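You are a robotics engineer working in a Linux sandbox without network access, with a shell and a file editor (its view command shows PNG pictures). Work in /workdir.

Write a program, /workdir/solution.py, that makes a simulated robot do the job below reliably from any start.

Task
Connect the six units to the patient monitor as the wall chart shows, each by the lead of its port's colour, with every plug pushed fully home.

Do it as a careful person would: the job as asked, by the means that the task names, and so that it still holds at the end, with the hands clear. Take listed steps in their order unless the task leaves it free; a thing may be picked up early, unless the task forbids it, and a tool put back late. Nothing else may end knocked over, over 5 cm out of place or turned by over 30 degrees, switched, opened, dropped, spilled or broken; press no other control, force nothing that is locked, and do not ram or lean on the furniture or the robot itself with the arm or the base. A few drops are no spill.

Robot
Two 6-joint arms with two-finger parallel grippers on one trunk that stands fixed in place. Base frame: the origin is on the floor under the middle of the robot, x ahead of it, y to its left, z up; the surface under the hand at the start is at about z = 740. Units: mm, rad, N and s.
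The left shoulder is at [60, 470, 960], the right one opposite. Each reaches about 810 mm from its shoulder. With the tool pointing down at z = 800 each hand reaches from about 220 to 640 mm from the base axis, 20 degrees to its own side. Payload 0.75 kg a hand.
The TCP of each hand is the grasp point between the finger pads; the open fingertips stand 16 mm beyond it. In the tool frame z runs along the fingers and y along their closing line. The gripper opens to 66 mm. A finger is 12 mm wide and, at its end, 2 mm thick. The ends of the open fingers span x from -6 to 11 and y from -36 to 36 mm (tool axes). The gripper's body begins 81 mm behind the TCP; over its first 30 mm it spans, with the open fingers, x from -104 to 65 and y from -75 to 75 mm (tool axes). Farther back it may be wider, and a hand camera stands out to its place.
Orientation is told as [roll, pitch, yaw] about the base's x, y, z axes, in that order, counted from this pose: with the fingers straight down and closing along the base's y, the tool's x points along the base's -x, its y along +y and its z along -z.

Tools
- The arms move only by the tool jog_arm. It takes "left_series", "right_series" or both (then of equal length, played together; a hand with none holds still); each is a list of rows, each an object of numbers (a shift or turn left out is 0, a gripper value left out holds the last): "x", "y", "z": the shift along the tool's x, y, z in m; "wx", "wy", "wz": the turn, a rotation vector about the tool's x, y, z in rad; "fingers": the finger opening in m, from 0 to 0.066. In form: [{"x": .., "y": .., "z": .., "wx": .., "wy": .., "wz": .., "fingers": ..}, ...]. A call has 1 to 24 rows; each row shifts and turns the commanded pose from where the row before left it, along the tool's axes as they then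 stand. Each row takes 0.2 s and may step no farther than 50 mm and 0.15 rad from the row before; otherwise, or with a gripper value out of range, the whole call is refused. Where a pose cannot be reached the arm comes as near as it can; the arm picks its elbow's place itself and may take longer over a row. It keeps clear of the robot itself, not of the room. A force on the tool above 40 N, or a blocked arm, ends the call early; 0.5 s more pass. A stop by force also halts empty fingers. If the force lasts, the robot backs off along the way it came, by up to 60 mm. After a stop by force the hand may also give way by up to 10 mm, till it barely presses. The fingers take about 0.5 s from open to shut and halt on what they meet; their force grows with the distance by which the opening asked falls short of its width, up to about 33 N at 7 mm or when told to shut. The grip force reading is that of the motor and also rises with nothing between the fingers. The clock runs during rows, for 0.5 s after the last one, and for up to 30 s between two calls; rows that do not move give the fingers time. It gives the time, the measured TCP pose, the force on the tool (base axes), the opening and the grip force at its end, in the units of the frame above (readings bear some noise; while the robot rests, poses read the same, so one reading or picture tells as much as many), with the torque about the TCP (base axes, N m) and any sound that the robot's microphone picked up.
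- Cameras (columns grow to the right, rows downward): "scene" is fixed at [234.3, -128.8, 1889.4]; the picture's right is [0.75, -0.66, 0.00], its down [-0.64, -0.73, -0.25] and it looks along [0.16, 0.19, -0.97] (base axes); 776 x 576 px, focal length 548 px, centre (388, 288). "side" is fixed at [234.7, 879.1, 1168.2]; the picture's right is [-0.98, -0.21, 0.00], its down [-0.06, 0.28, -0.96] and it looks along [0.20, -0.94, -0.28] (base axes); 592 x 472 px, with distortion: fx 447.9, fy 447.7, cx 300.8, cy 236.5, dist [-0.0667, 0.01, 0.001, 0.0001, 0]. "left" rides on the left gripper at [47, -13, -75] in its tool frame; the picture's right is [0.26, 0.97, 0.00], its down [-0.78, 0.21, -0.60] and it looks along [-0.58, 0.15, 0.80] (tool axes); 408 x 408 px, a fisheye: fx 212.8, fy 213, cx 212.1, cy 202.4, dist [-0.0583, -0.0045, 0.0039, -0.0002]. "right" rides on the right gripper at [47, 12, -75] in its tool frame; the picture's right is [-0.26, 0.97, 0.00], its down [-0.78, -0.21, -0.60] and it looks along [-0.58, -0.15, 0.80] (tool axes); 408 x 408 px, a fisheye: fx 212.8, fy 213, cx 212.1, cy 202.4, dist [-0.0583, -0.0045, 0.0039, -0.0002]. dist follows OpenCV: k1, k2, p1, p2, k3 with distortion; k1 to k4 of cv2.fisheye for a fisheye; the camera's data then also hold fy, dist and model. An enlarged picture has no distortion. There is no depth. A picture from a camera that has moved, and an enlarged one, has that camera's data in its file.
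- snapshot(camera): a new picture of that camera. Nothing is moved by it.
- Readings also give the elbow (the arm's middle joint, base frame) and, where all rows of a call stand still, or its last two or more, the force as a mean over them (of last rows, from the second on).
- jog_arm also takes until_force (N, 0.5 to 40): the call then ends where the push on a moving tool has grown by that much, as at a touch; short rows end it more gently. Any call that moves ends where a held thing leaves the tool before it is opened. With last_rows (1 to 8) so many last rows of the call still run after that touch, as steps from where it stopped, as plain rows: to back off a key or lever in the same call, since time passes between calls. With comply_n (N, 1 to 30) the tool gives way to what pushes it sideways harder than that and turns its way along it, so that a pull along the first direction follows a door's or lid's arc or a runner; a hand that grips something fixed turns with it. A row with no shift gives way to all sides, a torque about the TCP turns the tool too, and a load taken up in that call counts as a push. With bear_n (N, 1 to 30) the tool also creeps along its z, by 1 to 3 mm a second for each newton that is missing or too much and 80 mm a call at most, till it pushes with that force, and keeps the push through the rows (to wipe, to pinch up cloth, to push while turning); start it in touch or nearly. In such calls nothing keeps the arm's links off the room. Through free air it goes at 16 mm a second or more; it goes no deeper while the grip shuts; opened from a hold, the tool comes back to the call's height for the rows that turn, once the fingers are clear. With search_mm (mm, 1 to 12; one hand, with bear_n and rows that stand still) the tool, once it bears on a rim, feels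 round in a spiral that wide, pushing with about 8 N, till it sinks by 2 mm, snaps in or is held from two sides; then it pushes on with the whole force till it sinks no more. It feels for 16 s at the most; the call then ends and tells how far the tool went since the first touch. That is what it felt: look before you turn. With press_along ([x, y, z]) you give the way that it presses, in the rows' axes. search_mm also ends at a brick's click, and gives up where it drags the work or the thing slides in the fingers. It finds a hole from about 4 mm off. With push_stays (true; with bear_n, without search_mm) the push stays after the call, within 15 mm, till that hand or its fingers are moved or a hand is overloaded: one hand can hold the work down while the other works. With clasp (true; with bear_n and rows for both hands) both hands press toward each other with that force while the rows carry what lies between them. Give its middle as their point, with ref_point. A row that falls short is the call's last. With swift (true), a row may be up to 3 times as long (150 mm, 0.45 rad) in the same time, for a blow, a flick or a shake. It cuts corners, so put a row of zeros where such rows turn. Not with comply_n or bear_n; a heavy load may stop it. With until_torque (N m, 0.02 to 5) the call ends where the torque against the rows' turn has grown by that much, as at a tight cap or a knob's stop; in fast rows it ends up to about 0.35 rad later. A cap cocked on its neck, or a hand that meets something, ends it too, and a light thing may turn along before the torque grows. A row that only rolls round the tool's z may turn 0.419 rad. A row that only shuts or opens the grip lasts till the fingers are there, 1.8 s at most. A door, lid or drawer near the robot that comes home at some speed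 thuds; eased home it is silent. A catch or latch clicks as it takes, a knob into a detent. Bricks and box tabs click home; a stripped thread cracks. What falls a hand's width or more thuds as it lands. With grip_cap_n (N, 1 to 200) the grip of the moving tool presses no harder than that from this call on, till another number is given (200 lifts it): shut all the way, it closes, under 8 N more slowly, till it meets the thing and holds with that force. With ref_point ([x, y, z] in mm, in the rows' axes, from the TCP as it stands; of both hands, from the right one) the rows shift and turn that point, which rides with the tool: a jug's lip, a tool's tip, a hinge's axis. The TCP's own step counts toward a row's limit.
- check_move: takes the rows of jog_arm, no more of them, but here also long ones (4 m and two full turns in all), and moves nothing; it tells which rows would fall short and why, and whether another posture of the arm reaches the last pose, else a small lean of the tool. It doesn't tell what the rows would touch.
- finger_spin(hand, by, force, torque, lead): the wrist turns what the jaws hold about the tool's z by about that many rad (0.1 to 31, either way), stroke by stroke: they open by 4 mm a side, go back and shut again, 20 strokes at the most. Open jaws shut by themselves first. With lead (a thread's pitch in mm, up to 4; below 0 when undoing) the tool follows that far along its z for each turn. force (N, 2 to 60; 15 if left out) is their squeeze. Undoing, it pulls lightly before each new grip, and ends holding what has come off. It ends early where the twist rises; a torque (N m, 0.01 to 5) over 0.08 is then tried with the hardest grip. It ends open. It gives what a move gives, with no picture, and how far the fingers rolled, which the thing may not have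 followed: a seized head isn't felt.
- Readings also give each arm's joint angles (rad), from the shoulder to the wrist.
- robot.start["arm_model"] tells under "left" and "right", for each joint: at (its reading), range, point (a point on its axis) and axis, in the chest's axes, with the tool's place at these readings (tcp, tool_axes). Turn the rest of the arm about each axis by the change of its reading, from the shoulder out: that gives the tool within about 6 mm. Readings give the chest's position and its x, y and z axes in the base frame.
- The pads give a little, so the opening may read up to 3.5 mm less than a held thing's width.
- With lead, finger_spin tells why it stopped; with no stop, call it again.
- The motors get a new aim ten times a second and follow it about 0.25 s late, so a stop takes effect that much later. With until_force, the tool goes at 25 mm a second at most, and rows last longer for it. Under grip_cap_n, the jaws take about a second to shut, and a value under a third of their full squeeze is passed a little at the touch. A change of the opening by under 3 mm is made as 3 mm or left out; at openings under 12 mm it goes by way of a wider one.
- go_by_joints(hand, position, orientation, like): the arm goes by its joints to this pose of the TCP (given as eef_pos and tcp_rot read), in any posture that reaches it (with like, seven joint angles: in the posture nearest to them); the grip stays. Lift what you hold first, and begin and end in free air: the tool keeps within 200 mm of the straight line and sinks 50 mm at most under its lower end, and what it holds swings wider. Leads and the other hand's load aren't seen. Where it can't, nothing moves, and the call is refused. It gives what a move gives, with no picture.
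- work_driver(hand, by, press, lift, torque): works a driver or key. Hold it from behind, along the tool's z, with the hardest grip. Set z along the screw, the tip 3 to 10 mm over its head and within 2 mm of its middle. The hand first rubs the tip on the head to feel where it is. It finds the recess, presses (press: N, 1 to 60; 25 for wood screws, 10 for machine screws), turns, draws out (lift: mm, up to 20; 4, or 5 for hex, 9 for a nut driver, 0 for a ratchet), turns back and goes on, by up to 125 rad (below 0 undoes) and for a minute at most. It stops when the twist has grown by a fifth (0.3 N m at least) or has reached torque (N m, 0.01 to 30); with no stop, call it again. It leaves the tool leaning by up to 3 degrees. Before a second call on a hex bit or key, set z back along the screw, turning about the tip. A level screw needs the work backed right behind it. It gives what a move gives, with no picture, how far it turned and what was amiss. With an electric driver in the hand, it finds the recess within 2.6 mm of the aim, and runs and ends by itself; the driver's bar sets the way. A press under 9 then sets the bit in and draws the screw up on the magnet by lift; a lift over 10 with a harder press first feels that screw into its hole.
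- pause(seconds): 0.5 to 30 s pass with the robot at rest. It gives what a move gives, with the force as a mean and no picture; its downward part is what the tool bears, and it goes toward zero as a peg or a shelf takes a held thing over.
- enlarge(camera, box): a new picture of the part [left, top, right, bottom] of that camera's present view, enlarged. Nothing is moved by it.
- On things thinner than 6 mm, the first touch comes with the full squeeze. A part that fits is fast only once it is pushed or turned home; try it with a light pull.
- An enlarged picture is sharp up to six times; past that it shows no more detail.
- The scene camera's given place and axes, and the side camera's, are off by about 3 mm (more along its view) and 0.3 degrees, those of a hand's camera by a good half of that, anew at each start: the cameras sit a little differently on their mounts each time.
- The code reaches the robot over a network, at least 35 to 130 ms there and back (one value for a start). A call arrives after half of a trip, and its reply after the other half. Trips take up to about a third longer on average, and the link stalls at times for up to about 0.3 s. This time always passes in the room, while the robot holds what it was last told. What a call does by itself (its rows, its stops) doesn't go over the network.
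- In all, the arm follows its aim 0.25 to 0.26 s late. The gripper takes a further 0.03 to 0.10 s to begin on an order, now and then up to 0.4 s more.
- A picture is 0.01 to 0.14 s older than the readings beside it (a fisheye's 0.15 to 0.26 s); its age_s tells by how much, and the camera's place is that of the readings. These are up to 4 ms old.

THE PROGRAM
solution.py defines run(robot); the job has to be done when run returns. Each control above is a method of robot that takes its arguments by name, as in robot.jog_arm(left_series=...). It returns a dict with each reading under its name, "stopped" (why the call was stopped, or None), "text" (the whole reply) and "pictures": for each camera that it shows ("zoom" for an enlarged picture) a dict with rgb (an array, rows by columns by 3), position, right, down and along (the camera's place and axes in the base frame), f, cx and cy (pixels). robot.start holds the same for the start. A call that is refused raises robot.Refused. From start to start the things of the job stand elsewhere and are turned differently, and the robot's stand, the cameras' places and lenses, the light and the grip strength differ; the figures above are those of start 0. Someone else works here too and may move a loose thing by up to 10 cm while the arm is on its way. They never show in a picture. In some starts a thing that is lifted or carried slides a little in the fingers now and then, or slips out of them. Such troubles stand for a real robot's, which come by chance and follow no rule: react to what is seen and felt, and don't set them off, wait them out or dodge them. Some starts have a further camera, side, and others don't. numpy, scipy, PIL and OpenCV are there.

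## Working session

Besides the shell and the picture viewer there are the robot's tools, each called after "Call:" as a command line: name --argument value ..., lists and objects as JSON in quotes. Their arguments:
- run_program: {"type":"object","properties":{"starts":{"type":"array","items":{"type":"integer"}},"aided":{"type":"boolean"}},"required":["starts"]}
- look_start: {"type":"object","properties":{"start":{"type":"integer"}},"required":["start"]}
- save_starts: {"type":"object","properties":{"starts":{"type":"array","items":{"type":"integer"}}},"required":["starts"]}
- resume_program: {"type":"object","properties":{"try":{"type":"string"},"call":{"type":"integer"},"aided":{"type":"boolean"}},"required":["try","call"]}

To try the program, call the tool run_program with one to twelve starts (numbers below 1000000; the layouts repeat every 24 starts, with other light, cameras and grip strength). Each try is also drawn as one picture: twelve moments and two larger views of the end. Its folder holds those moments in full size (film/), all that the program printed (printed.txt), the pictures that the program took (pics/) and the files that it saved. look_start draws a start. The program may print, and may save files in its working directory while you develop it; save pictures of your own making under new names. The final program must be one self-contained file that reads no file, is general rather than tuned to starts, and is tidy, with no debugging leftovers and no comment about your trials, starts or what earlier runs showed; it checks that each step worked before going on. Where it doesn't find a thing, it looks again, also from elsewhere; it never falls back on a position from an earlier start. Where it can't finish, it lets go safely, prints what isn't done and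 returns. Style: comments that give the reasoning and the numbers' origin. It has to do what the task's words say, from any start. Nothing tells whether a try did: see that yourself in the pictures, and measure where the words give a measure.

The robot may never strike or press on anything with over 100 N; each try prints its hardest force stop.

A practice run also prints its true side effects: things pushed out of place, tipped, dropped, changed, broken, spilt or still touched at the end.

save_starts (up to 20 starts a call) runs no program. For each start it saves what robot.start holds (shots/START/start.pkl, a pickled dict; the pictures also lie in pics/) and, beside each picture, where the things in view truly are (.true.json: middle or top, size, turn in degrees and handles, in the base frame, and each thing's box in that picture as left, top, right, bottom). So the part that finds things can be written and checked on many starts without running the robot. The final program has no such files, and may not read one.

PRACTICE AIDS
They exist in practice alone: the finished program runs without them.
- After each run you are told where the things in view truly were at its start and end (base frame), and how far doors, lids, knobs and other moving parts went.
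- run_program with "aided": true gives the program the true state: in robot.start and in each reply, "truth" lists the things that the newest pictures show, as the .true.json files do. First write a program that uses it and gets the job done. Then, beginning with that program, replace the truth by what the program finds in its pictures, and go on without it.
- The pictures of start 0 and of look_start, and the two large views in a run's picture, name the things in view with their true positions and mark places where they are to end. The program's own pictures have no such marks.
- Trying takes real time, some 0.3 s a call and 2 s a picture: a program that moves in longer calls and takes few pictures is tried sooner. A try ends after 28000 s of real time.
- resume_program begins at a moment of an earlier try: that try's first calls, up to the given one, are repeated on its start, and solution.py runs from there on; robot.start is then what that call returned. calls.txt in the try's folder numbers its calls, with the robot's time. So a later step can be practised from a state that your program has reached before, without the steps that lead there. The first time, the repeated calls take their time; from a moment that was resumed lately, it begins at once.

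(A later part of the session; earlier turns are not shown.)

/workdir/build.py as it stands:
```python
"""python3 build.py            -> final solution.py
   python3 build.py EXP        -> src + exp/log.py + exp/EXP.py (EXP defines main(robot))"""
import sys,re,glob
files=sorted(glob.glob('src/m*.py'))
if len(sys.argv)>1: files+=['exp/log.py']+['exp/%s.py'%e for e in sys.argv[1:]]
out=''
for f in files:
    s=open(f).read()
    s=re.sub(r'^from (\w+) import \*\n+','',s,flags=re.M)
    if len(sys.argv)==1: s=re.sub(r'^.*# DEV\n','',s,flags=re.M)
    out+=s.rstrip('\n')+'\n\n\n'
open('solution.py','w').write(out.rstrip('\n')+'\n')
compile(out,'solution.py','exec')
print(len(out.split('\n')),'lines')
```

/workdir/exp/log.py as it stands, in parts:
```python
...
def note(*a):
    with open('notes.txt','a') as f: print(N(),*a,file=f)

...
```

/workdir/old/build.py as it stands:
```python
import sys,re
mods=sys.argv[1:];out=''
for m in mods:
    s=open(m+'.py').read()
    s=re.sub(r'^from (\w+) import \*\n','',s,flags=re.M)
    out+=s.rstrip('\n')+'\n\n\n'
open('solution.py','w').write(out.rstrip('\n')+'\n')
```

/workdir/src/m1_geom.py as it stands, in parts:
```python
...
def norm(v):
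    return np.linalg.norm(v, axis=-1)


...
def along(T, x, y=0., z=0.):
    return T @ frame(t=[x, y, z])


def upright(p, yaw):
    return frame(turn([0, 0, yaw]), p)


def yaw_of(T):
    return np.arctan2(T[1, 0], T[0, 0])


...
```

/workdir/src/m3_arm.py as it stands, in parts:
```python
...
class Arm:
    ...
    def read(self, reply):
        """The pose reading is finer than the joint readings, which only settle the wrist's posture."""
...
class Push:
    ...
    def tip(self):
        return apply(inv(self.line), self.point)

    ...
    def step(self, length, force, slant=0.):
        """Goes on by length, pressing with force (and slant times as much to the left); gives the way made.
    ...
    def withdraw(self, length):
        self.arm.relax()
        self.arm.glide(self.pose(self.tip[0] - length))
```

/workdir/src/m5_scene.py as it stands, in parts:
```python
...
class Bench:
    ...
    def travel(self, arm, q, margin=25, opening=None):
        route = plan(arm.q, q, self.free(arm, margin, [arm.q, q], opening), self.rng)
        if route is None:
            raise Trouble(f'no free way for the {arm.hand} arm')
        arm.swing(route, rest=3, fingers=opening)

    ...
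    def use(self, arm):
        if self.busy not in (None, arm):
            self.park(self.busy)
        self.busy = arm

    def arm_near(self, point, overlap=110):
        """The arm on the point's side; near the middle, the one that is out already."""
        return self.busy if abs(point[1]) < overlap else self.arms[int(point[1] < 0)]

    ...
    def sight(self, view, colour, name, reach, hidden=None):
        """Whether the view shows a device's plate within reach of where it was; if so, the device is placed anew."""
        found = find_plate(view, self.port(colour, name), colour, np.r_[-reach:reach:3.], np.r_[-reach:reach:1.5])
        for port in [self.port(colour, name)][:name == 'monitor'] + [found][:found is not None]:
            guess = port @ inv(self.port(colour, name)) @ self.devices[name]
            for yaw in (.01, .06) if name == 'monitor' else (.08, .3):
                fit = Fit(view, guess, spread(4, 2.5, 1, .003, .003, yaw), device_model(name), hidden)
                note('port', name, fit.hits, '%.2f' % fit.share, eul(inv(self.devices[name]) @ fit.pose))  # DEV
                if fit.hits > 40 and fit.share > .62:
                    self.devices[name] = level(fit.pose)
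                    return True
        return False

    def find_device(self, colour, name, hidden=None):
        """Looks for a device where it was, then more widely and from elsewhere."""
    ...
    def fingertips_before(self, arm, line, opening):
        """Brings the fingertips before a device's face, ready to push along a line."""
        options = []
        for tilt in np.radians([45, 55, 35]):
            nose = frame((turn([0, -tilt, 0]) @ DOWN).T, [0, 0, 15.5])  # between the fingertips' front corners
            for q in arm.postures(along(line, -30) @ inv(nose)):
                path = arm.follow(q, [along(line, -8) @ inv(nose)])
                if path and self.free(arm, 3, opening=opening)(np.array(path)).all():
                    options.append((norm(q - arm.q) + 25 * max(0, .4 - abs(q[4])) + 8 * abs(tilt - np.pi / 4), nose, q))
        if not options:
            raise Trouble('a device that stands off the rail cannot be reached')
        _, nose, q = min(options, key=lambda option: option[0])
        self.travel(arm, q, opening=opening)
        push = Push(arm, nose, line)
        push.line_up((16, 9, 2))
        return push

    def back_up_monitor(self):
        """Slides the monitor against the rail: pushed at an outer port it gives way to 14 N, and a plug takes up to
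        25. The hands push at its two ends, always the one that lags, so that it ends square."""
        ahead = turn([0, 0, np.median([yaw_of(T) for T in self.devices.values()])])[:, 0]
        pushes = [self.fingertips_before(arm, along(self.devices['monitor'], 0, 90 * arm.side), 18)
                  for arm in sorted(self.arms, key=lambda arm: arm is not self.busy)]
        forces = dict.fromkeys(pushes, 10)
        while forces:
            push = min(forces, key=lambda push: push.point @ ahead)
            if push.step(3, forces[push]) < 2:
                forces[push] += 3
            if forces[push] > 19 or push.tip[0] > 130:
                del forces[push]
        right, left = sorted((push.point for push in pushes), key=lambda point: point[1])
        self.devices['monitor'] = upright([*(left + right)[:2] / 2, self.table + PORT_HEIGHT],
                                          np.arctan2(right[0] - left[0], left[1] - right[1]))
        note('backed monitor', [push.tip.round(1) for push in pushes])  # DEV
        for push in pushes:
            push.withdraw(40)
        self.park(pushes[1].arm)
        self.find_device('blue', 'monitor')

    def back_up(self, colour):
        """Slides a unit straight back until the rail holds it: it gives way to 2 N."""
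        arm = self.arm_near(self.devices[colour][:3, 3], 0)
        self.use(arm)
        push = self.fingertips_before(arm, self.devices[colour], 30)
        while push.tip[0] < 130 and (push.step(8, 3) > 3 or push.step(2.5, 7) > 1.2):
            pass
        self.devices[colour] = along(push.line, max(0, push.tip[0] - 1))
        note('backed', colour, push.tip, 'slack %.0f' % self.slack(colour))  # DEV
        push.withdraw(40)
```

View /workdir/runs/031_start1/film.png

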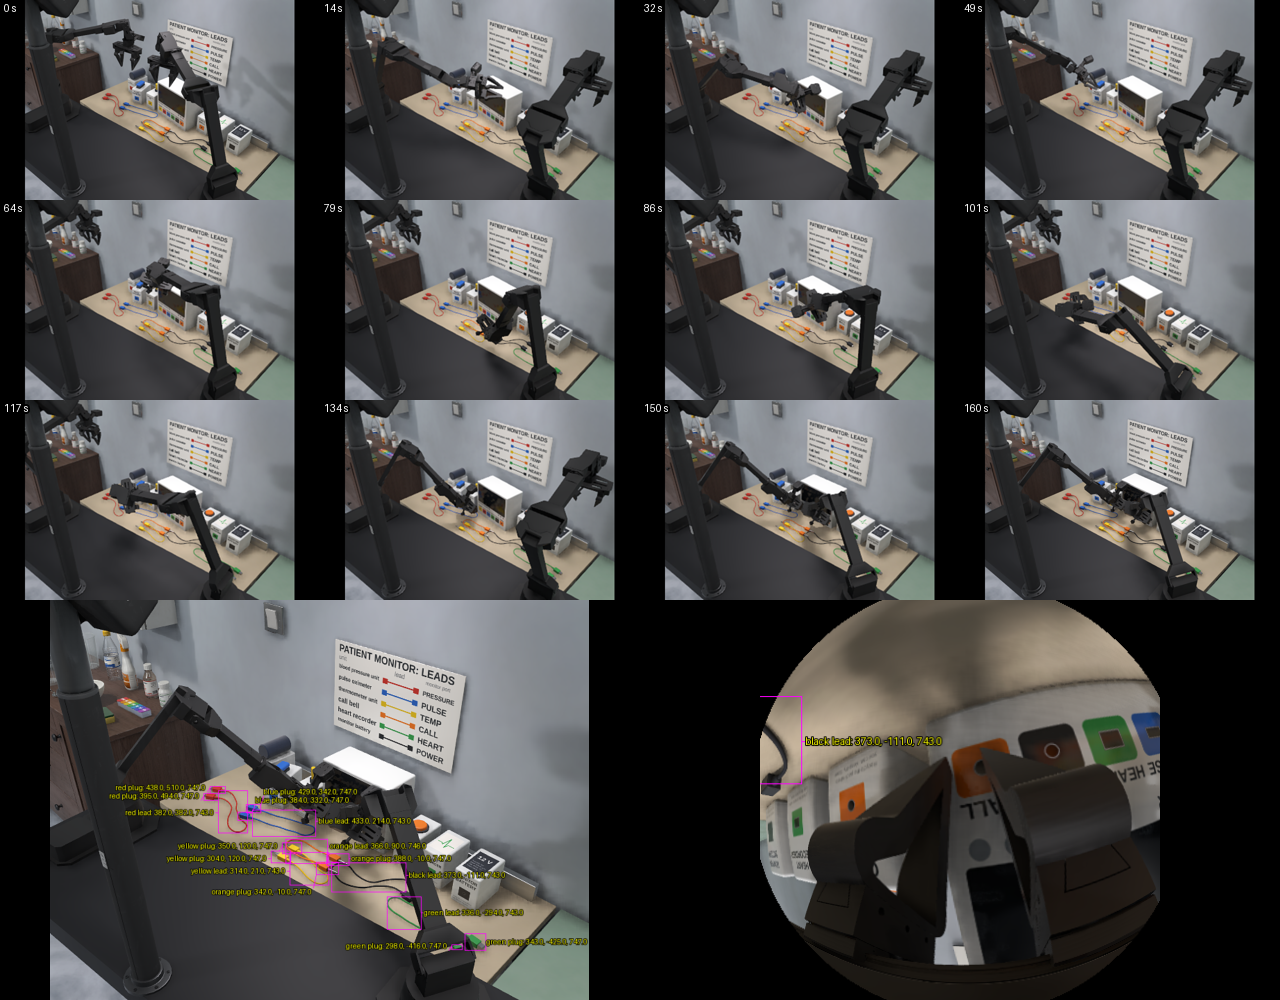

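```bash
cd /workdir && python3 - <<'E'
s=open('src/m5_scene.py').read()
a=s.index('    def back_up_monitor(self):');b=s.index('    def back_up(self, colour):')
s=s[:a]+'''    def back_up_monitor(self):
        """Slides the monitor against the rail: pushed at an outer port it turns away at 14 N, and a plug takes up to
        25. Its ends are pushed by turns; each push brings the other end forward by a third as much."""
        ahead = np.median([yaw_of(T) for T in self.devices.values()])
        first = 1 if yaw_of(self.devices['monitor']) > ahead else -1
        for count in range(7):
            line = along(self.devices['monitor'], 0, 72 * first * (-1) ** count)
            push, force = self.fingertips_before(self.arm_near(line[:3, 3]), line, 18), 11
            while force < 21 and norm(push.arm.force) < 30 and push.tip[0] < 45:
                force += 3 * (push.step(2, force) < 1.5)
            made = push.tip[0]
            note('backed monitor', push.tip.round(1))  # DEV
            push.withdraw(40 + max(0, made) / 2)
            if made > 2:
                self.find_device('blue', 'monitor')
            if count and made < 6:
                return

'''+s[b:]
s=s.replace('''        _, nose, q = min(options, key=lambda option: option[0])
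        self.travel(arm, q, opening=opening)''','''        _, nose, q = min(options, key=lambda option: option[0])
        self.use(arm)
        self.travel(arm, q, opening=opening)''')
s=s.replace('''        arm = self.arm_near(self.devices[colour][:3, 3], 0)
        self.use(arm)
        push = self.fingertips_before(arm, self.devices[colour], 30)''','''        push = self.fingertips_before(self.arm_near(self.devices[colour][:3, 3], 0), self.devices[colour], 30)''')
open('src/m5_scene.py','w').write(s)
E
cat src/m2_vision.py
```

```text
from m1_geom import *

# ---------------------------------------------------------------- pictures
# A finger as two convex pieces in the tool frame, y counted outward from its pad.
FINGER = (np.array([[0, 0, 15], [10, 0, 15.5], [0, 2, 15], [10, 2, 15.5], [-21, 6, -54], [20, 5.5, -37],
                    [23, 20, -38], [-15, 20, -54], [20, 7, -60]]),
          np.array([[x, y, z] for y in (6.5, 34)
                    for x, z in ((20, -37), (28, -43), (32, -54), (28, -81), (-20, -81), (-20, -56))]))
FINGER_PLANES = [ConvexHull(piece).equations for piece in FINGER]
# Hue of each lead in degrees, and how far light and camera may shift it.
HUE = {'red': (4, 11), 'orange': (24, 10), 'yellow': (49, 12), 'green': (130, 35), 'blue': (218, 22)}


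def camera_pose(picture):
    axes = np.c_[picture['right'], picture['down'], picture['along']]
    return frame(Rotation.from_matrix(axes).as_matrix(), picture['position'])


class View:
    """A hand camera's picture, placed by the arm's joints and calibration rather than by the given pose."""

    def __init__(self, picture, arm):
        self.arm, self.readings, self.opening = arm, arm.readings.copy(), arm.opening
        self.rgb = picture['rgb'].astype(np.float32)
        self.size = np.array(self.rgb.shape[1::-1])
        self.f = np.array([picture['f'], picture.get('fy', picture['f'])])
        self.c = np.array([picture['cx'], picture['cy']])
        self.k = picture['dist'] if picture.get('model') == 'fisheye' else None
        self.masks = {}
        self.place()

    def place(self):
        self.tool = forward(self.arm.hand, self.readings + self.arm.offsets)
        self.pose = self.tool @ self.arm.mount
        self.eye = self.pose[:3, 3]

    def bend(self, angle):
        return np.polyval([*self.k[::-1], 1], np.minimum(angle, 1.4) ** 2)

    def project(self, P):
        X = (P - self.eye) @ self.pose[:3, :3]
        if self.k is None:
            return X[..., :2] / np.maximum(X[..., 2:], 1e-3) * self.f + self.c
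        angle = np.arctan2(norm(X[..., :2]), X[..., 2])
        return unit(X[..., :2]) * (angle * self.bend(angle))[..., None] * self.f + self.c

    def rays(self, uv):
        m = (uv - self.c) / self.f
        z = np.ones_like(m[..., :1])
        if self.k is not None:
            angle = radius = norm(m)[..., None]
            for _ in range(6):
                angle = radius / self.bend(angle)
            m, z = unit(m) * np.sin(angle), np.cos(angle)
        return unit(np.concatenate([m, z], -1)) @ self.pose[:3, :3].T

    def on_level(self, uv, z):
        d = self.rays(uv)
        return self.eye + d * (z - self.eye[2]) / np.minimum(d[..., 2:], -1e-3)

    def inside(self, uv, margin=0):
        """Within the picture and within the lens's circle, which ends 1 rad off the axis."""
        radius = norm((uv - self.c) / self.f)
        return ((uv >= margin) & (uv <= self.size - 1 - margin)).all(-1) & (radius < (1.5 if self.k is None else .93))

    def behind_fingers(self, uv, margin=2.5):
        d = self.rays(uv) @ self.tool[:3, :3]
        hit = np.zeros(d.shape[:-1], bool)
        for side, planes in itertools.product((-1, 1), FINGER_PLANES):
            eye = self.arm.mount[:3, 3] * [1, side, 1] - [0, self.opening / 2, 0]
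            rate = (d * [1, side, 1]) @ planes[:, :3].T
            t = (margin - planes[:, :3] @ eye - planes[:, 3]) / np.where(np.abs(rate) < 1e-9, 1e-9, rate)
            hit |= np.where(rate < 0, t, 0).max(-1) < np.where(rate > 0, t, 1e9).min(-1)
        return hit

    def sample(self, uv, image):
        flat = np.clip(uv, -9, 9999).astype(np.float32).reshape(-1, uv.shape[-2], 2)
        values = np.concatenate([cv2.remap(image, part, None, cv2.INTER_LINEAR, borderMode=cv2.BORDER_REPLICATE)
                                 for part in np.array_split(flat, len(flat) // 30000 + 1)])
        return values.reshape(uv.shape[:-1] + image.shape[2:])

    def mask(self, colour):
        """How much each pixel looks like the colour, 0 to 1."""
        if colour not in self.masks:
            self.masks[colour] = likeness(self.rgb, colour)
        return self.masks[colour]


def ramp(x, low, high):
    return np.clip((x - low) / (high - low), 0, 1)


def likeness(rgb, colour):
    hsv = cv2.cvtColor(np.ascontiguousarray(rgb, np.float32).reshape(-1, 1, 3), cv2.COLOR_RGB2HSV).reshape(rgb.shape)
    hue, width = HUE[colour]
    off = np.abs((hsv[..., 0] - hue + 180) % 360 - 180) / width
    saturation = hsv[..., 1] * hsv[..., 2] / (hsv[..., 2] + 12)  # grain makes dark pixels look saturated
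    least = .38 if colour in ('orange', 'yellow') else .25       # the table is a pale tint of these two
    return ramp(off, 1.3, .7) * ramp(saturation, least, least + .18)


def pale(rgb):
    return ramp(np.ptp(rgb, axis=-1) / (rgb.max(-1) + 10), .35, .25)


def darker(a, b):
    return ramp(np.log((b.mean(-1) + 8) / (a.mean(-1) + 8)), 0, .45)


def dark_edge(inner, outer):
    return darker(inner, outer) * pale(outer)


def plate_edge(colour):
    if colour == 'black':  # the other plates are dark too, but their channels differ by over 0.3 of the face's white
        return lambda inner, outer: dark_edge(inner, outer) * ramp(np.ptp(inner, axis=-1) / (outer.mean(-1) + 5), .25, .16)
    return lambda inner, outer: (ramp(likeness(inner, colour) - likeness(outer, colour), 0, 1) * pale(outer)
                                 * (outer.mean(-1) > inner.min(-1)))


def plug_edge(colour, faint=False):
    """With faint, any step in brightness counts in part: a held plug is seen against plates of its own colour and
    pads that mirror it, and a black one's glossy top is lighter than the screen."""
    def score(inner, outer):
        step = .6 * ramp(norm(np.log((inner + 20) / (outer + 20))), .05, .25) if faint else 0
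        if colour == 'black':
            clear = np.maximum(darker(inner, outer), 1 - pale(outer))
            return np.maximum(clear, step) * pale(inner) * ramp(inner.mean(-1), 150, 110)
        own = likeness(inner, colour)
        return np.maximum(own - likeness(outer, colour), step * own)
    return score


# ---------------------------------------------------------------- outlines
# An outline is an array of edge points, each with its place, its direction and the way out of the thing.
def stretch(a, b, out, n):
    a, b = np.array(a, float), np.array(b, float)
    s = (np.arange(n)[:, None] + .5) / n
    return np.hstack([a + s * (b - a), np.tile(unit(b - a), (n, 1)), np.tile(out, (n, 1))])


def rectangle(y, z, width, height, corner, n=16):
    a, b = width / 2, height / 2
    return np.vstack([stretch([0, y - a + corner, z + s * b], [0, y + a - corner, z + s * b], [0, 0, s], n)
                      for s in (-1, 1)] +
                     [stretch([0, y + s * a, z - b + corner], [0, y + s * a, z + b - corner], [0, s, 0], n)
                      for s in (-1, 1)])


def circle(middle, axis, radius, step):
    angles, across = np.arange(0, 2 * np.pi, step / radius)[:, None], unit(np.cross(axis, [.1, 1, .2]))
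    out = np.cos(angles) * across + np.sin(angles) * np.cross(axis, across)
    return np.hstack([middle + radius * out, np.cross(axis, out), out])


def crosses_box(eye, P, centre, half):
    """How far along the sight lines from eye (0) through P (1) they enter a box; inf where they miss it."""
    d = P - eye
    d = np.where(np.abs(d) < 1e-9, 1e-9, d)
    a, b = (np.subtract(centre, half) - eye) / d, (np.add(centre, half) - eye) / d
    enter, leave = np.minimum(a, b).max(-1), np.maximum(a, b).min(-1)
    return np.where((enter < leave) & (leave > 0), enter, np.inf)


def body_outline(eye, grazing, rounding=2., step=.8):
    """The silhouette of a plug's body, without the edges of faces that are seen at under grazing rad."""
    parts, inner, e = [], BODY - rounding, np.eye(3)
    for i, sj, sk, side in itertools.product(range(3), (-1, 1), (-1, 1), (-1, 1)):
        j, k = (i + 1) % 3, (i + 2) % 3
        middle = sj * inner[j] * e[j] + sk * inner[k] * e[k]
        v = (eye - middle) * (1 - e[i])
        c = min(rounding / norm(v), 1)
        n = c * unit(v) + side * np.sqrt(1 - c * c) * np.cross(e[i], unit(v))
        facing = max(sj * (eye - middle)[j], sk * (eye - middle)[k]) - rounding
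        if n[j] * sj > 0 and n[k] * sk > 0 and facing > grazing * norm(eye - middle):
            parts.append(stretch(middle + rounding * n - inner[i] * e[i], middle + rounding * n + inner[i] * e[i],
                                 n, int(2 * inner[i] / step)))
    for corner in itertools.product((-1, 1), repeat=3):
        ring = circle(inner * corner, unit(eye - inner * corner), rounding, step)
        parts.append(ring[(ring[:, 6:] * corner > 0).all(1)])
    return np.vstack(parts)


def relief_outline(eye, wide=4.5, narrow=2.8):
    v = eye * [0, 1, 1]
    c = (wide + (wide - narrow) / RELIEF * (eye[0] + BODY[0])) / norm(v)
    if abs(c) >= 1:
        return np.zeros((0, 9))
    normals = [c * unit(v) + s * np.sqrt(1 - c * c) * np.cross([1, 0, 0], unit(v)) for s in (-1, 1)]
    return np.vstack([stretch(wide * n - [BODY[0], 0, 0], narrow * n - [BODY[0] + RELIEF, 0, 0], n, 14)
                      for n in normals])


def plug_model(colour, held=False, grazing=.156):
    """Glossy faces mirror the background where they are seen at under 9 degrees, which shifts their edges.
    A held plug is seen from behind, so its cone lies before the body, and is near enough to show against it."""
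    def parts(eye):
        body, relief = body_outline(eye, grazing), relief_outline(eye)
        body = body[crosses_box(eye, body[:, :3], [-22, 0, 0], [8, 3.5, 3.5]) == np.inf]
        if held:
            foot = circle([-BODY[0], 0, 0], [1, 0, 0], 4.5, .8)
            relief = np.vstack([relief[::2], foot[foot[:, 6:] @ unit(eye * [0, 1, 1]) > 0]])
        else:
            relief = relief[crosses_box(eye, relief[:, :3], [0, 0, 0], BODY + .3) == np.inf]
        return [(np.vstack([body, relief]), plug_edge(colour, held))]
    return parts


def device_model(name):
    """A unit shows its plate; the monitor six plates with round corners, and its screen above them."""
    if name == 'monitor':
        parts = [(rectangle(y, 0, *PLATE, 4.5), plate_edge(colour)) for colour, y in ROW.items()]
        parts.append((rectangle(0, 104.2, 216, 111.8, 6, 30), dark_edge))
    else:
        parts = [(rectangle(0, 0, *PLATE, 1.5, 24), plate_edge(name))]
    return lambda eye: parts


def find_edges(view, T, outline, score, reach):
    """Looks up to reach pixels across an outline for the best edge; gives it to a fraction of a pixel."""
    P = apply(T, outline[:, :3])
    uv = view.project(P)
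    tangent = unit(view.project(P + .1 * outline[:, 3:6] @ T[:3, :3].T) - uv)
    normal = tangent[:, ::-1] * [1, -1]
    normal *= np.sign(((view.project(P + .1 * outline[:, 6:] @ T[:3, :3].T) - uv) * normal).sum(1))[:, None]
    gap = 3  # pixels from an edge to where its blur has ended
    s = np.arange(-reach - gap, reach + gap + 1)
    at = uv[:, None] + s[:, None] * normal[:, None]
    rgb = sum(view.sample(at + k * tangent[:, None], view.rgb) for k in (-1.5, 0, 1.5)) / 3
    inner, outer = rgb[:, :-2 * gap], rgb[:, 2 * gap:]
    good = score(inner, outer) * view.inside(at[:, gap:-gap], gap)
    steep = norm(rgb[:, gap + 1:1 - gap] - rgb[:, gap - 1:-gap - 1]) / (norm(outer - inner) + 5)
    best = (good * np.minimum(steep, 1) * np.exp(-.5 * (s[gap:-gap] / reach) ** 2)).argmax(1)
    i = np.arange(len(outline))
    window = rgb[i[:, None], best[:, None] + np.arange(2 * gap + 1)]
    contrast = window[:, :1] - window[:, -1:]
    covered = ((window - window[:, -1:]) * contrast).sum(-1) / ((contrast ** 2).sum(-1) + 1e-6)
    where = s[best] + np.clip(covered, -.2, 1.2).sum(1) - .5
    return uv + where[:, None] * normal, normal, (good[i, best] > .3) & (steep[i, best] > .25)


class Fit:
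    """A thing's pose from its edges in one view, starting from the belief (T, cov).

    info and pull hold what the picture alone says: the cost of a nudge d is d.info.d / 2 - pull.d.
    share is the part of the edge points in sight that were found where the pose puts them.
    """

    def __init__(self, view, T, cov, model, hidden=None, held=False):
        self.view, self.pose, self.hits, self.share = view, T, 0, 0.
        self.info, self.pull = np.zeros((6, 6)), np.zeros(6)
        prior, reach, rounds = np.linalg.inv(cov), None, 0
        while rounds < 2:
            parts = [part for part in model(apply(inv(self.pose), view.eye)) if len(part[0])]
            if not parts:
                return
            P = np.vstack([outline[:, :3] for outline, _ in parts])
            uv = view.project(apply(self.pose, P))
            seen = view.inside(uv, 3) & (held | ~view.behind_fingers(uv))
            if hidden:
                seen &= ~hidden(view, apply(self.pose, P))
            if seen.sum() < 8:
                return
            if reach is None:
                J = self.slopes(P[seen])[1]
                reach = np.clip(2 * np.median(np.sqrt(np.einsum('nai,ij,naj->n', J, cov, J))), 3, 45)
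            found = [find_edges(view, self.pose, outline, score, round(reach)) for outline, score in parts]
            edges, normals, good = (np.concatenate(column) for column in zip(*found))
            good &= seen
            scale = max(.6, reach / 5)
            for _ in range(4):
                at, J = self.slopes(P[good])
                miss, J = ((at - edges[good]) * normals[good]).sum(1), np.einsum('na,nai->ni', normals[good], J)
                weights = .36 / (scale ** 2 + miss ** 2)  # a point counts as good to a pixel; far ones fade out
                self.info, self.pull = J.T * weights @ J, -J.T * weights @ miss
                step = np.linalg.solve(self.info + prior, self.pull - prior @ offset(T, self.pose))
                self.pose, self.pull = nudge(self.pose, step), self.pull - self.info @ step
            rounds += reach <= 3
            reach = max(3, .6 * reach)
        self.hits = int((np.abs(miss) < max(1., .25 * view.f[0] / norm(view.eye - T[:3, 3]))).sum())
        self.share = self.hits / seen.sum()
        self.debug = (P, edges, normals, good, seen)  # DEV

    def slopes(self, P):
        at = [self.view.project(apply(nudge(self.pose, d), P)) for d in np.vstack([np.zeros(6), 1e-4 * np.eye(6)])]
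        return at[0], np.stack([(a - at[0]) / 1e-4 for a in at[1:]], -1)

    def evidence(self):
        """info and pull, weakened by what the calibration leaves open of the camera's own place."""
        blur = np.linalg.inv(np.eye(6) + self.info @ camera_doubt(self.view, self.pose))
        return blur @ self.info, blur @ self.pull


def camera_doubt(view, T):
    """The calibrated tool pose is good to 0.5 mm and 0.12 degrees: the same doubt for a thing at T."""
    A = adjoint(inv(T) @ view.tool)
    return A @ spread(.5, .5, .5, .002, .002, .002) @ A.T


def find_row(view, height):
    """The monitor's rough pose from the row of plates, even where the camera is degrees off; or None."""
    spots = {}
    for colour in HUE:
        mask = (view.mask(colour) > .5).astype(np.uint8)
        outlines = cv2.findContours(mask, cv2.RETR_EXTERNAL, cv2.CHAIN_APPROX_SIMPLE)[0]
        cv2.drawContours(mask, [o for o in outlines if cv2.contourArea(o) > .6 * cv2.contourArea(cv2.convexHull(o))],
                         -1, 1, -1)
        count, _, stats, centres = cv2.connectedComponentsWithStats(cv2.erode(mask, np.ones((4, 4))))
        if count > 1:
            spots[colour] = view.on_level(centres[1:][np.argsort(-stats[1:, 4])[:12]], height)
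    best, pose = 3., None  # four plates in line are needed
    for a, b in itertools.combinations(spots, 2):
        for p, q in itertools.product(spots[a], spots[b]):
            step = (p - q) / (ROW[a] - ROW[b])
            scale = norm(step)
            if .6 < scale < 1.6 and step[1] > .6 * scale:
                centre = p - ROW[a] * step
                score = sum(max(0, 1 - (norm(spots[c] - centre - ROW[c] * step).min() / (10 * scale)) ** 2)
                            for c in spots)
                if score > best:
                    best, pose = score, upright(view.eye + (centre - view.eye) / scale, np.arctan2(-step[0], step[1]))
    return pose


def find_plate(view, T, colour, xs, ys):
    """A unit's rough pose: the place on a level grid in the frame T that looks most like its plate; or None."""
    places = np.stack(np.meshgrid(xs, ys, [0]), -1).reshape(-1, 3)
    uv = view.project(apply(T, places))
    places = places[view.inside(uv, 10) & ~view.behind_fingers(uv, 0)]
    if not len(places):
        return None
    outline = rectangle(0, 0, *PLATE, 1.5, 3)
    inner, outer = (view.sample(view.project(apply(T, places[:, None] + outline[:, :3] + step * outline[:, 6:])),
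                                view.rgb) for step in (-4, 4))
    score = plate_edge(colour)(inner, outer).mean(1)
    return along(T, *places[score.argmax()]) if score.max() > .4 else None


def plug_template(heading):
    """In a plan of 1.5 mm cells: a plug's colour fills body and cone, and lacks round them, most of all at the tip."""
    x, y = np.meshgrid(*[1.5 * np.arange(-21, 22)] * 2)
    x, y = x * np.cos(heading) + y * np.sin(heading), np.abs(y * np.cos(heading) - x * np.sin(heading))
    zones = (((np.abs(x) < 13) & (y < 8), .8), ((x > -28) & (x < -17) & (y < 2.5), .2),
             ((x > 20) & (x < 28) & (y < 9), -.25), ((x > -29) & (x < -20) & (y > 9) & (y < 14), -.2),
             ((np.abs(x) < 13) & (y > 15) & (y < 20), -.55))
    return sum(weight * zone / zone.sum() for zone, weight in zones).astype(np.float32)


HEADINGS = np.radians(np.arange(0, 360, 10))
PLUG_TEMPLATES = [plug_template(heading) for heading in HEADINGS]


def find_plugs(view, colour, middle, half, hidden):
    """Rough poses of plugs in a level square round a point, likeliest first."""
    cells = np.arange(-half, half, 1.5)
    P = middle + np.stack(np.meshgrid(cells, cells, [0]), -1).reshape(len(cells), -1, 3)
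    uv = view.project(P)
    rgb, seen = view.sample(uv, view.rgb), view.inside(uv)
    seen[seen] = ~view.behind_fingers(uv[seen], 1) & ~hidden(view, P[seen])
    if colour == 'black':
        # Dark and colourless against the brightest surface within 45 mm, which is the table.
        table = cv2.dilate(cv2.erode(rgb.max(-1), np.ones((11, 11))), np.ones((71, 71))) + 5
        mask = ramp(rgb.max(-1) / table, .6, .42) * ramp(np.ptp(rgb, axis=-1) / table, .16, .1)
    else:
        mask = likeness(rgb, colour)
    # Shadows and the floor are dark as well, so a black plug must be seen to have the table all round it.
    scores = np.array([cv2.filter2D(np.float32(mask * seen), -1, template) for template in PLUG_TEMPLATES])
    if colour == 'black':
        scores += [cv2.filter2D(np.float32(~seen), -1, np.minimum(template, 0)) for template in PLUG_TEMPLATES]
    best, guesses = scores.max(0), []
    while best.max() > .55 and len(guesses) < 5:
        i, j = np.unravel_index(best.argmax(), best.shape)
        guesses.append(upright(P[i, j], HEADINGS[scores[:, i, j].argmax()]))
        best[norm(P - apply(guesses[-1], [-8, 0, 0])) < 24] = 0
    return guesses


def match_plug(view, model, poses, shifts, tolerance):
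    """Tries a plug's whole silhouette in each pose with each shift; gives the best poses first.

    An edge counts within tolerance mm. How well each place shows one is tabled for 16 directions beforehand.
    """
    middle, score = poses[0][:3, 3], model(view.eye)[0][1]
    gap = max(2., tolerance * view.f[0] / norm(view.eye - middle))
    count = int(2 * (norm(shifts).max() + 30) / tolerance)
    grid = view.project(middle) + gap / 2 * np.stack(np.meshgrid(*[np.arange(-count, count + 1)] * 2), -1)
    smooth, angles = cv2.GaussianBlur(view.rgb, None, gap / 4), np.arange(16) * np.pi / 8
    table = np.array([score(view.sample(grid - step, smooth), view.sample(grid + step, smooth))
                      for step in gap * np.c_[np.cos(angles), np.sin(angles)]], np.float32)
    centres = np.float32((view.project(middle + shifts) - grid[0, 0]) * 2 / gap + .5)
    scales = np.float32(norm(view.eye - middle) / norm(view.eye - middle - shifts))
    ranked = []
    for T in poses:
        outline = model(apply(inv(T), view.eye))[0][0][::2]
        uv, ahead, out = (view.project(apply(T, outline[:, :3] + d)) for d in (0, outline[:, 3:6], outline[:, 6:]))
        normal = (ahead - uv)[:, ::-1] * [1, -1]
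        normal *= np.sign((normal * (out - uv)).sum(1))[:, None]
        cells = centres[:, None] + scales[:, None, None] * np.float32((uv - view.project(middle)) * 2 / gap)
        u, v = np.clip(cells, 0, 2 * count).astype(int).transpose(2, 0, 1)
        direction = np.round(np.arctan2(normal[:, 1], normal[:, 0]) * 8 / np.pi).astype(int)
        scores = (table[direction, v, u] - .3) @ norm(normal)  # long edges count more, missing ones against
        ranked.append((scores.max(), shifted(T, shifts[scores.argmax()])))
    return [T for _, T in sorted(ranked, key=lambda pair: -pair[0])]


def fit_loose(view, colour, guess, hidden):
    """A loose plug near a guess. Most lie flat, but a twisted cable rolls its plug, and may hold it in the air."""
    fit = Fit(view, guess, spread(2.5, 2.5, 1.5, .05, .05, .1), plug_model(colour), hidden)
    if fit.share > .93:
        return fit
    poses = [frame(Rotation.from_euler('xyz', angles + [0, 0, yaw_of(guess)]).as_matrix(), guess[:3, 3])
             for angles in np.radians(lattice(range(-75, 91, 15), range(-20, 21, 10), range(-21, 22, 7)))]
    sight = view.eye - guess[:3, 3]
    shifts = lattice(np.r_[-9:10:1.5], np.r_[-9:10:1.5], (-4, 5, 14)) @ [*view.pose[:3, :2].T, sight / sight[2]]
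    fits = [Fit(view, T, spread(1.5, 1.5, 3, .1, .1, .06), plug_model(colour), hidden)
            for T in match_plug(view, plug_model(colour, grazing=-1), poses, shifts, 1.3)[:6]]
    return max([fit] + fits, key=lambda other: other.share + .06 * (other is fit))


def fit_held(view, colour, held):
    """A held plug: it may have slid along the pads, and the cable's pull pitches it between them."""
    T, pads = view.tool @ held, view.tool[:3, 1]
    poses = [frame(turn(angle * pads) @ T[:3, :3], T[:3, 3]) for angle in np.radians(np.r_[-60:61:2])]
    shifts = lattice(np.r_[-12:13:1.5], (-.5, 0, .5), np.r_[-9:9.1:.5]) @ [T[:3, 0], pads, np.cross(T[:3, 0], pads)]
    fits = [Fit(view, T, spread(1.5, .5, .7, .025, .035, .01), plug_model(colour, True), held=True)
            for T in match_plug(view, plug_model(colour, True, -1), poses, shifts, .5)[:3]]
    return max(fits, key=lambda fit: fit.hits)
```

```bash
cd /workdir && python3 - <<'E'
s=open('src/m5_scene.py').read()
a=s.index("        first = 1 if yaw_of(self.devices['monitor']) > ahead else -1");b=s.index('    def back_up(self, colour):')
s=s[:a]+'''        side = 1 if yaw_of(self.devices['monitor']) > ahead else -1
        for count in range(7):
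            line = along(self.devices['monitor'], 0, 72 * side)
            push, force = self.fingertips_before(self.arm_near(line[:3, 3]), line, 18), 11
            while force < 21 and norm(push.arm.force) < 30 and push.tip[0] < 35:
                force += 3 * (push.step(2, force) < 1.5)
            made = max(0, push.tip[0])
            note('backed monitor', push.tip.round(1))  # DEV
            push.withdraw(40)
            if made > 2:  # it turns about a point some 135 mm from the push
                self.devices['monitor'] = along(line @ upright([made, 0, 0], -side * made / 135), 0, -72 * side)
                self.find_device('blue', 'monitor')
            if count and made < 6:
                return
            side = -side

'''+s[b:]
s=s.replace("for yaw in (.01, .06) if name == 'monitor' else (.08, .3):","for yaw in (.01, .06, .2) if name == 'monitor' else (.08, .3):")
open('src/m5_scene.py','w').write(s)
E
python3 build.py common e11
```

```text
1826 lines
```

Call:
run_program --starts '[0,1,5,8]'

```text
start 0: the program ran to its end; ended at 296 s after 177 calls; force stops 0; side effects: none; picture: runs/032_start0/film.png
truly, at the start (base frame, mm): red lead middle [367.0, 210.0, 743.0]; red plug middle [372.0, 341.0, 747.0], turned -7.0 degrees; red plug middle [417.0, 335.0, 747.0], turned -7.0 degrees; blue lead middle [457.0, 209.0, 744.0]; blue plug middle [462.0, 339.0, 747.0], turned -21.0 degrees; blue plug middle [505.0, 323.0, 747.0], turned -21.0 degrees; yellow lead middle [385.0, 20.0, 743.0]; yellow plug middle [348.0, 116.0, 747.0], turned 8.0 degrees; yellow plug middle [394.0, 123.0, 747.0], turned 8.0 degrees; orange lead middle [486.0, 119.0, 743.0]; orange plug middle [439.0, 27.0, 747.0], turned 166.0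 degrees; orange plug middle [483.0, 16.0, 747.0], turned 166.0 degrees; green lead middle [263.0, -135.0, 743.0]; green plug middle [282.0, -263.0, 747.0], turned -161.0 degrees; green plug middle [325.0, -248.0, 747.0], turned -161.0 degrees; black lead middle [415.0, -226.0, 743.0]
truly, at the end (base frame, mm): red lead middle [367.0, 210.0, 743.0]; red plug middle [372.0, 341.0, 747.0], turned -7.0 degrees; red plug middle [417.0, 335.0, 747.0], turned -7.0 degrees; blue lead middle [457.0, 209.0, 743.0]; blue plug middle [462.0, 339.0, 747.0], turned -21.0 degrees; blue plug middle [505.0, 323.0, 747.0], turned -21.0 degrees; yellow lead middle [383.0, 19.0, 743.0]; yellow plug middle [348.0, 115.0, 747.0], turned 3.0 degrees; yellow plug middle [394.0, 123.0, 747.0], turned 10.0 degrees; orange lead middle [344.0, -45.0, 743.0]; orange plug middle [428.0, -101.0, 747.0], turned -111.0 degrees; orange plug middle [438.0, -81.0, 747.0], turned -121.0 degrees; green lead middle [263.0, -135.0, 743.0]; green plug middle [282.0, -263.0, 747.0], turned -161.0 degrees; green plug middle [325.0, -248.0, 747.0], turned -161.0 degrees; black lead middle [415.0, -226.0, 743.0]
174 no free way for the right arm
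175 no free way for the right arm
176 no free way for the right arm
home 0
calls 177 real 443 s, in calls 419 s

start 1: the program crashed; ended at 173 s after 92 calls; force stops 1, the hardest at 40 N; side effects: pm monitor is still touched; picture: runs/032_start1/film.png
truly, at the start (base frame, mm): red lead middle [382.0, 382.0, 743.0]; red plug middle [395.0, 494.0, 747.0], turned 21.0 degrees; red plug middle [438.0, 510.0, 747.0], turned 21.0 degrees; blue lead middle [433.0, 214.0, 743.0]; blue plug middle [384.0, 332.0, 747.0], turned 12.0 degrees; blue plug middle [429.0, 342.0, 747.0], turned 12.0 degrees; yellow lead middle [314.0, 21.0, 743.0]; yellow plug middle [304.0, 120.0, 747.0], turned 0.0 degrees; yellow plug middle [350.0, 120.0, 747.0], turned 0.0 degrees; orange lead middle [366.0, 90.0, 746.0]; orange plug middle [342.0, -10.0, 747.0], turned 180.0 degrees; orange plug middle [388.0, -10.0, 747.0], turned 179.0 degrees; green lead middle [336.0, -294.0, 743.0]; green plug middle [298.0, -416.0, 747.0], turned 168.0 degrees; green plug middle [343.0, -425.0, 747.0], turned 168.0 degrees; black lead middle [373.0, -111.0, 743.0]
truly, at the end (base frame, mm): red lead middle [382.0, 382.0, 743.0]; red plug middle [395.0, 494.0, 747.0], turned 21.0 degrees; red plug middle [438.0, 510.0, 747.0], turned 21.0 degrees; blue lead middle [433.0, 214.0, 743.0]; blue plug middle [384.0, 332.0, 747.0], turned 12.0 degrees; blue plug middle [429.0, 342.0, 747.0], turned 12.0 degrees; yellow lead middle [314.0, 21.0, 743.0]; yellow plug middle [304.0, 120.0, 747.0], turned 0.0 degrees; yellow plug middle [350.0, 120.0, 747.0], turned 0.0 degrees; orange lead middle [366.0, 90.0, 746.0]; orange plug middle [342.0, -10.0, 747.0], turned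 180.0 degrees; orange plug middle [388.0, -10.0, 747.0], turned 179.0 degrees; green lead middle [336.0, -294.0, 743.0]; green plug middle [298.0, -416.0, 747.0], turned 168.0 degrees; green plug middle [343.0, -425.0, 747.0], turned 168.0 degrees; black lead middle [373.0, -111.0, 743.0]
home 0
calls 92 real 223 s, in calls 220 s
Traceback (most recent call last):
  File "solution.py", line 1744, in run
    try: main(robot)
         ~~~~^^^^^^^
  File "solution.py", line 1816, in main
    B.survey=None;B.loose={};B.back_up_devices();B.sequence=B.order();note('ORDER',B.sequence)
                             ~~~~~~~~~~~~~~~~~^^
  File "solution.py", line 1501, in back_up_devices
    self.back_up_monitor()
    ~~~~~~~~~~~~~~~~~~~~^^
  File "solution.py", line 1192, in back_up_monitor
    force += 3 * (push.step(2, force) < 1.5)
                  ~~~~~~~~~^^^^^^^^^^
  File "solution.py", line 837, in step
    self.arm.command(self.posture(depth + length) + self.lead + share * straight + (1 - share) * reaching)
    ~~~~~~~~~~~~~~~~^^^^^^^^^^^^^^^^^^^^^^^^^^^^^^^^^^^^^^^^^^^^^^^^^^^^^^^^^^^^^^^^^^^^^^^^^^^^^^^^^^^^^^
  File "solution.py", line 746, in command
    self.move(self.robot.go_by_joints, hand=self.hand, position=T[:3, 3].tolist(), orientation=angles.tolist(),
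    ~~~~~~~~~^^^^^^^^^^^^^^^^^^^^^^^^^^^^^^^^^^^^^^^^^^^^^^^^^^^^^^^^^^^^^^^^^^^^^^^^^^^^^^^^^^^^^^^^^^^^^^^^^^
  File "solution.py", line 761, in move
    raise Trouble(f'the {self.hand} arm was stopped: {self.reply["stopped"] or "out of reach"}')
<run_path>.Trouble: the left arm was stopped: stopped (left hand): the force on the tool passed its limit at 40 N (the readings are from after the stop); the commanded pose is now the measured one

start 5: the program ran to its end; ended at 784 s after 560 calls; force stops 0; side effects: none; picture: runs/032_start5/film.png
truly, at the start (base frame, mm): red lead middle [289.0, 230.0, 743.0]; red plug middle [362.0, 353.0, 747.0], turned -40.0 degrees; red plug middle [397.0, 323.0, 747.0], turned -40.0 degrees; blue lead middle [425.0, 260.0, 743.0]; blue plug middle [458.0, 384.0, 747.0], turned -25.0 degrees; blue plug middle [499.0, 365.0, 747.0], turned -25.0 degrees; yellow lead middle [278.0, 4.0, 743.0]; yellow plug middle [297.0, 106.0, 747.0], turned -23.0 degrees; yellow plug middle [339.0, 88.0, 747.0], turned -23.0 degrees; orange lead middle [408.0, 88.0, 743.0]; orange plug middle [388.0, -13.0, 747.0], turned -178.0 degrees; orange plug middle [434.0, -11.0, 747.0], turned -178.0 degrees; green lead middle [343.0, -333.0, 745.0]; green plug middle [284.0, -446.0, 747.0], turned 160.0 degrees; green plug middle [327.0, -462.0, 747.0], turned 160.0 degrees; black lead middle [248.0, -208.0, 743.0]
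truly, at the end (base frame, mm): red lead middle [431.0, 245.0, 760.0]; red plug middle [565.0, 401.0, 781.0], turned -93.0 degrees; red plug middle [503.0, 58.0, 780.0], turned -101.0 degrees; blue lead middle [425.0, 179.0, 760.0]; blue plug middle [550.0, 300.0, 780.0], turned -100.0 degrees; blue plug middle [497.0, 23.0, 780.0], turned -101.0 degrees; yellow lead middle [435.0, 158.0, 762.0]; yellow plug middle [540.0, 190.0, 780.0], turned -101.0 degrees; yellow plug middle [521.0, 91.0, 780.0], turned -101.0 degrees; orange lead middle [393.0, -114.0, 762.0]; orange plug middle [487.0, -86.0, 780.0], turned -101.0 degrees; orange plug middle [469.0, -175.0, 780.0], turned -101.0 degrees; green lead middle [392.0, -106.0, 765.0]; green plug middle [344.0, -211.0, 747.0], turned 165.0 degrees; green plug middle [376.0, -241.0, 750.0], turned 168.0 degrees; black lead middle [301.0, -132.0, 750.0]
180 no free way for the orange plug
280 the right camera finds no place to look from
559 the black plug is no longer where it was
home 9
calls 560 real 1488 s, in calls 1414 s

start 8: the program crashed; ended at 128 s after 60 calls; force stops 0; side effects: none; picture: runs/032_start8/film.png
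truly, at the start (base frame, mm): red lead middle [319.0, 350.0, 743.0]; red plug middle [263.0, 481.0, 747.0], turned 14.0 degrees; red plug middle [308.0, 492.0, 747.0], turned 14.0 degrees; blue lead middle [436.0, 211.0, 743.0]; blue plug middle [372.0, 321.0, 747.0], turned 20.0 degrees; blue plug middle [415.0, 337.0, 747.0], turned 20.0 degrees; yellow lead middle [377.0, -96.0, 743.0]; yellow plug middle [299.0, -28.0, 747.0], turned 36.0 degrees; yellow plug middle [336.0, -1.0, 747.0], turned 36.0 degrees; orange lead middle [476.0, 124.0, 745.0]; orange plug middle [419.0, 41.0, 747.0], turned 152.0 degrees; orange plug middle [459.0, 20.0, 747.0], turned 152.0 degrees; green lead middle [327.0, -215.0, 743.0]; green plug middle [324.0, -345.0, 747.0], turned -171.0 degrees; green plug middle [370.0, -337.0, 747.0], turned -171.0 degrees; black lead middle [511.0, -160.0, 787.0]
truly, at the end (base frame, mm): red lead middle [319.0, 350.0, 743.0]; red plug middle [263.0, 481.0, 747.0], turned 14.0 degrees; red plug middle [308.0, 492.0, 747.0], turned 14.0 degrees; blue lead middle [436.0, 211.0, 743.0]; blue plug middle [372.0, 321.0, 747.0], turned 20.0 degrees; blue plug middle [415.0, 337.0, 747.0], turned 20.0 degrees; yellow lead middle [377.0, -96.0, 743.0]; yellow plug middle [299.0, -28.0, 747.0], turned 36.0 degrees; yellow plug middle [336.0, -1.0, 747.0], turned 36.0 degrees; orange lead middle [476.0, 124.0, 745.0]; orange plug middle [419.0, 41.0, 747.0], turned 152.0 degrees; orange plug middle [459.0, 20.0, 747.0], turned 152.0 degrees; green lead middle [327.0, -215.0, 743.0]; green plug middle [324.0, -345.0, 747.0], turned -171.0 degrees; green plug middle [370.0, -337.0, 747.0], turned -171.0 degrees; black lead middle [511.0, -160.0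, 787.0]
home 0
calls 60 real 161 s, in calls 158 s
Traceback (most recent call last):
  File "solution.py", line 1744, in run
    try: main(robot)
         ~~~~^^^^^^^
  File "solution.py", line 1816, in main
    B.survey=None;B.loose={};B.back_up_devices();B.sequence=B.order();note('ORDER',B.sequence)
                             ~~~~~~~~~~~~~~~~~^^
  File "solution.py", line 1501, in back_up_devices
    self.back_up_monitor()
    ~~~~~~~~~~~~~~~~~~~~^^
  File "solution.py", line 1190, in back_up_monitor
    push, force = self.fingertips_before(self.arm_near(line[:3, 3]), line, 18), 11
                  ~~~~~~~~~~~~~~~~~~~~~~^^^^^^^^^^^^^^^^^^^^^^^^^^^^^^^^^^^^^^
  File "solution.py", line 1175, in fingertips_before
    raise Trouble('a device that stands off the rail cannot be reached')
<run_path>.Trouble: a device that stands off the rail cannot be reached
```

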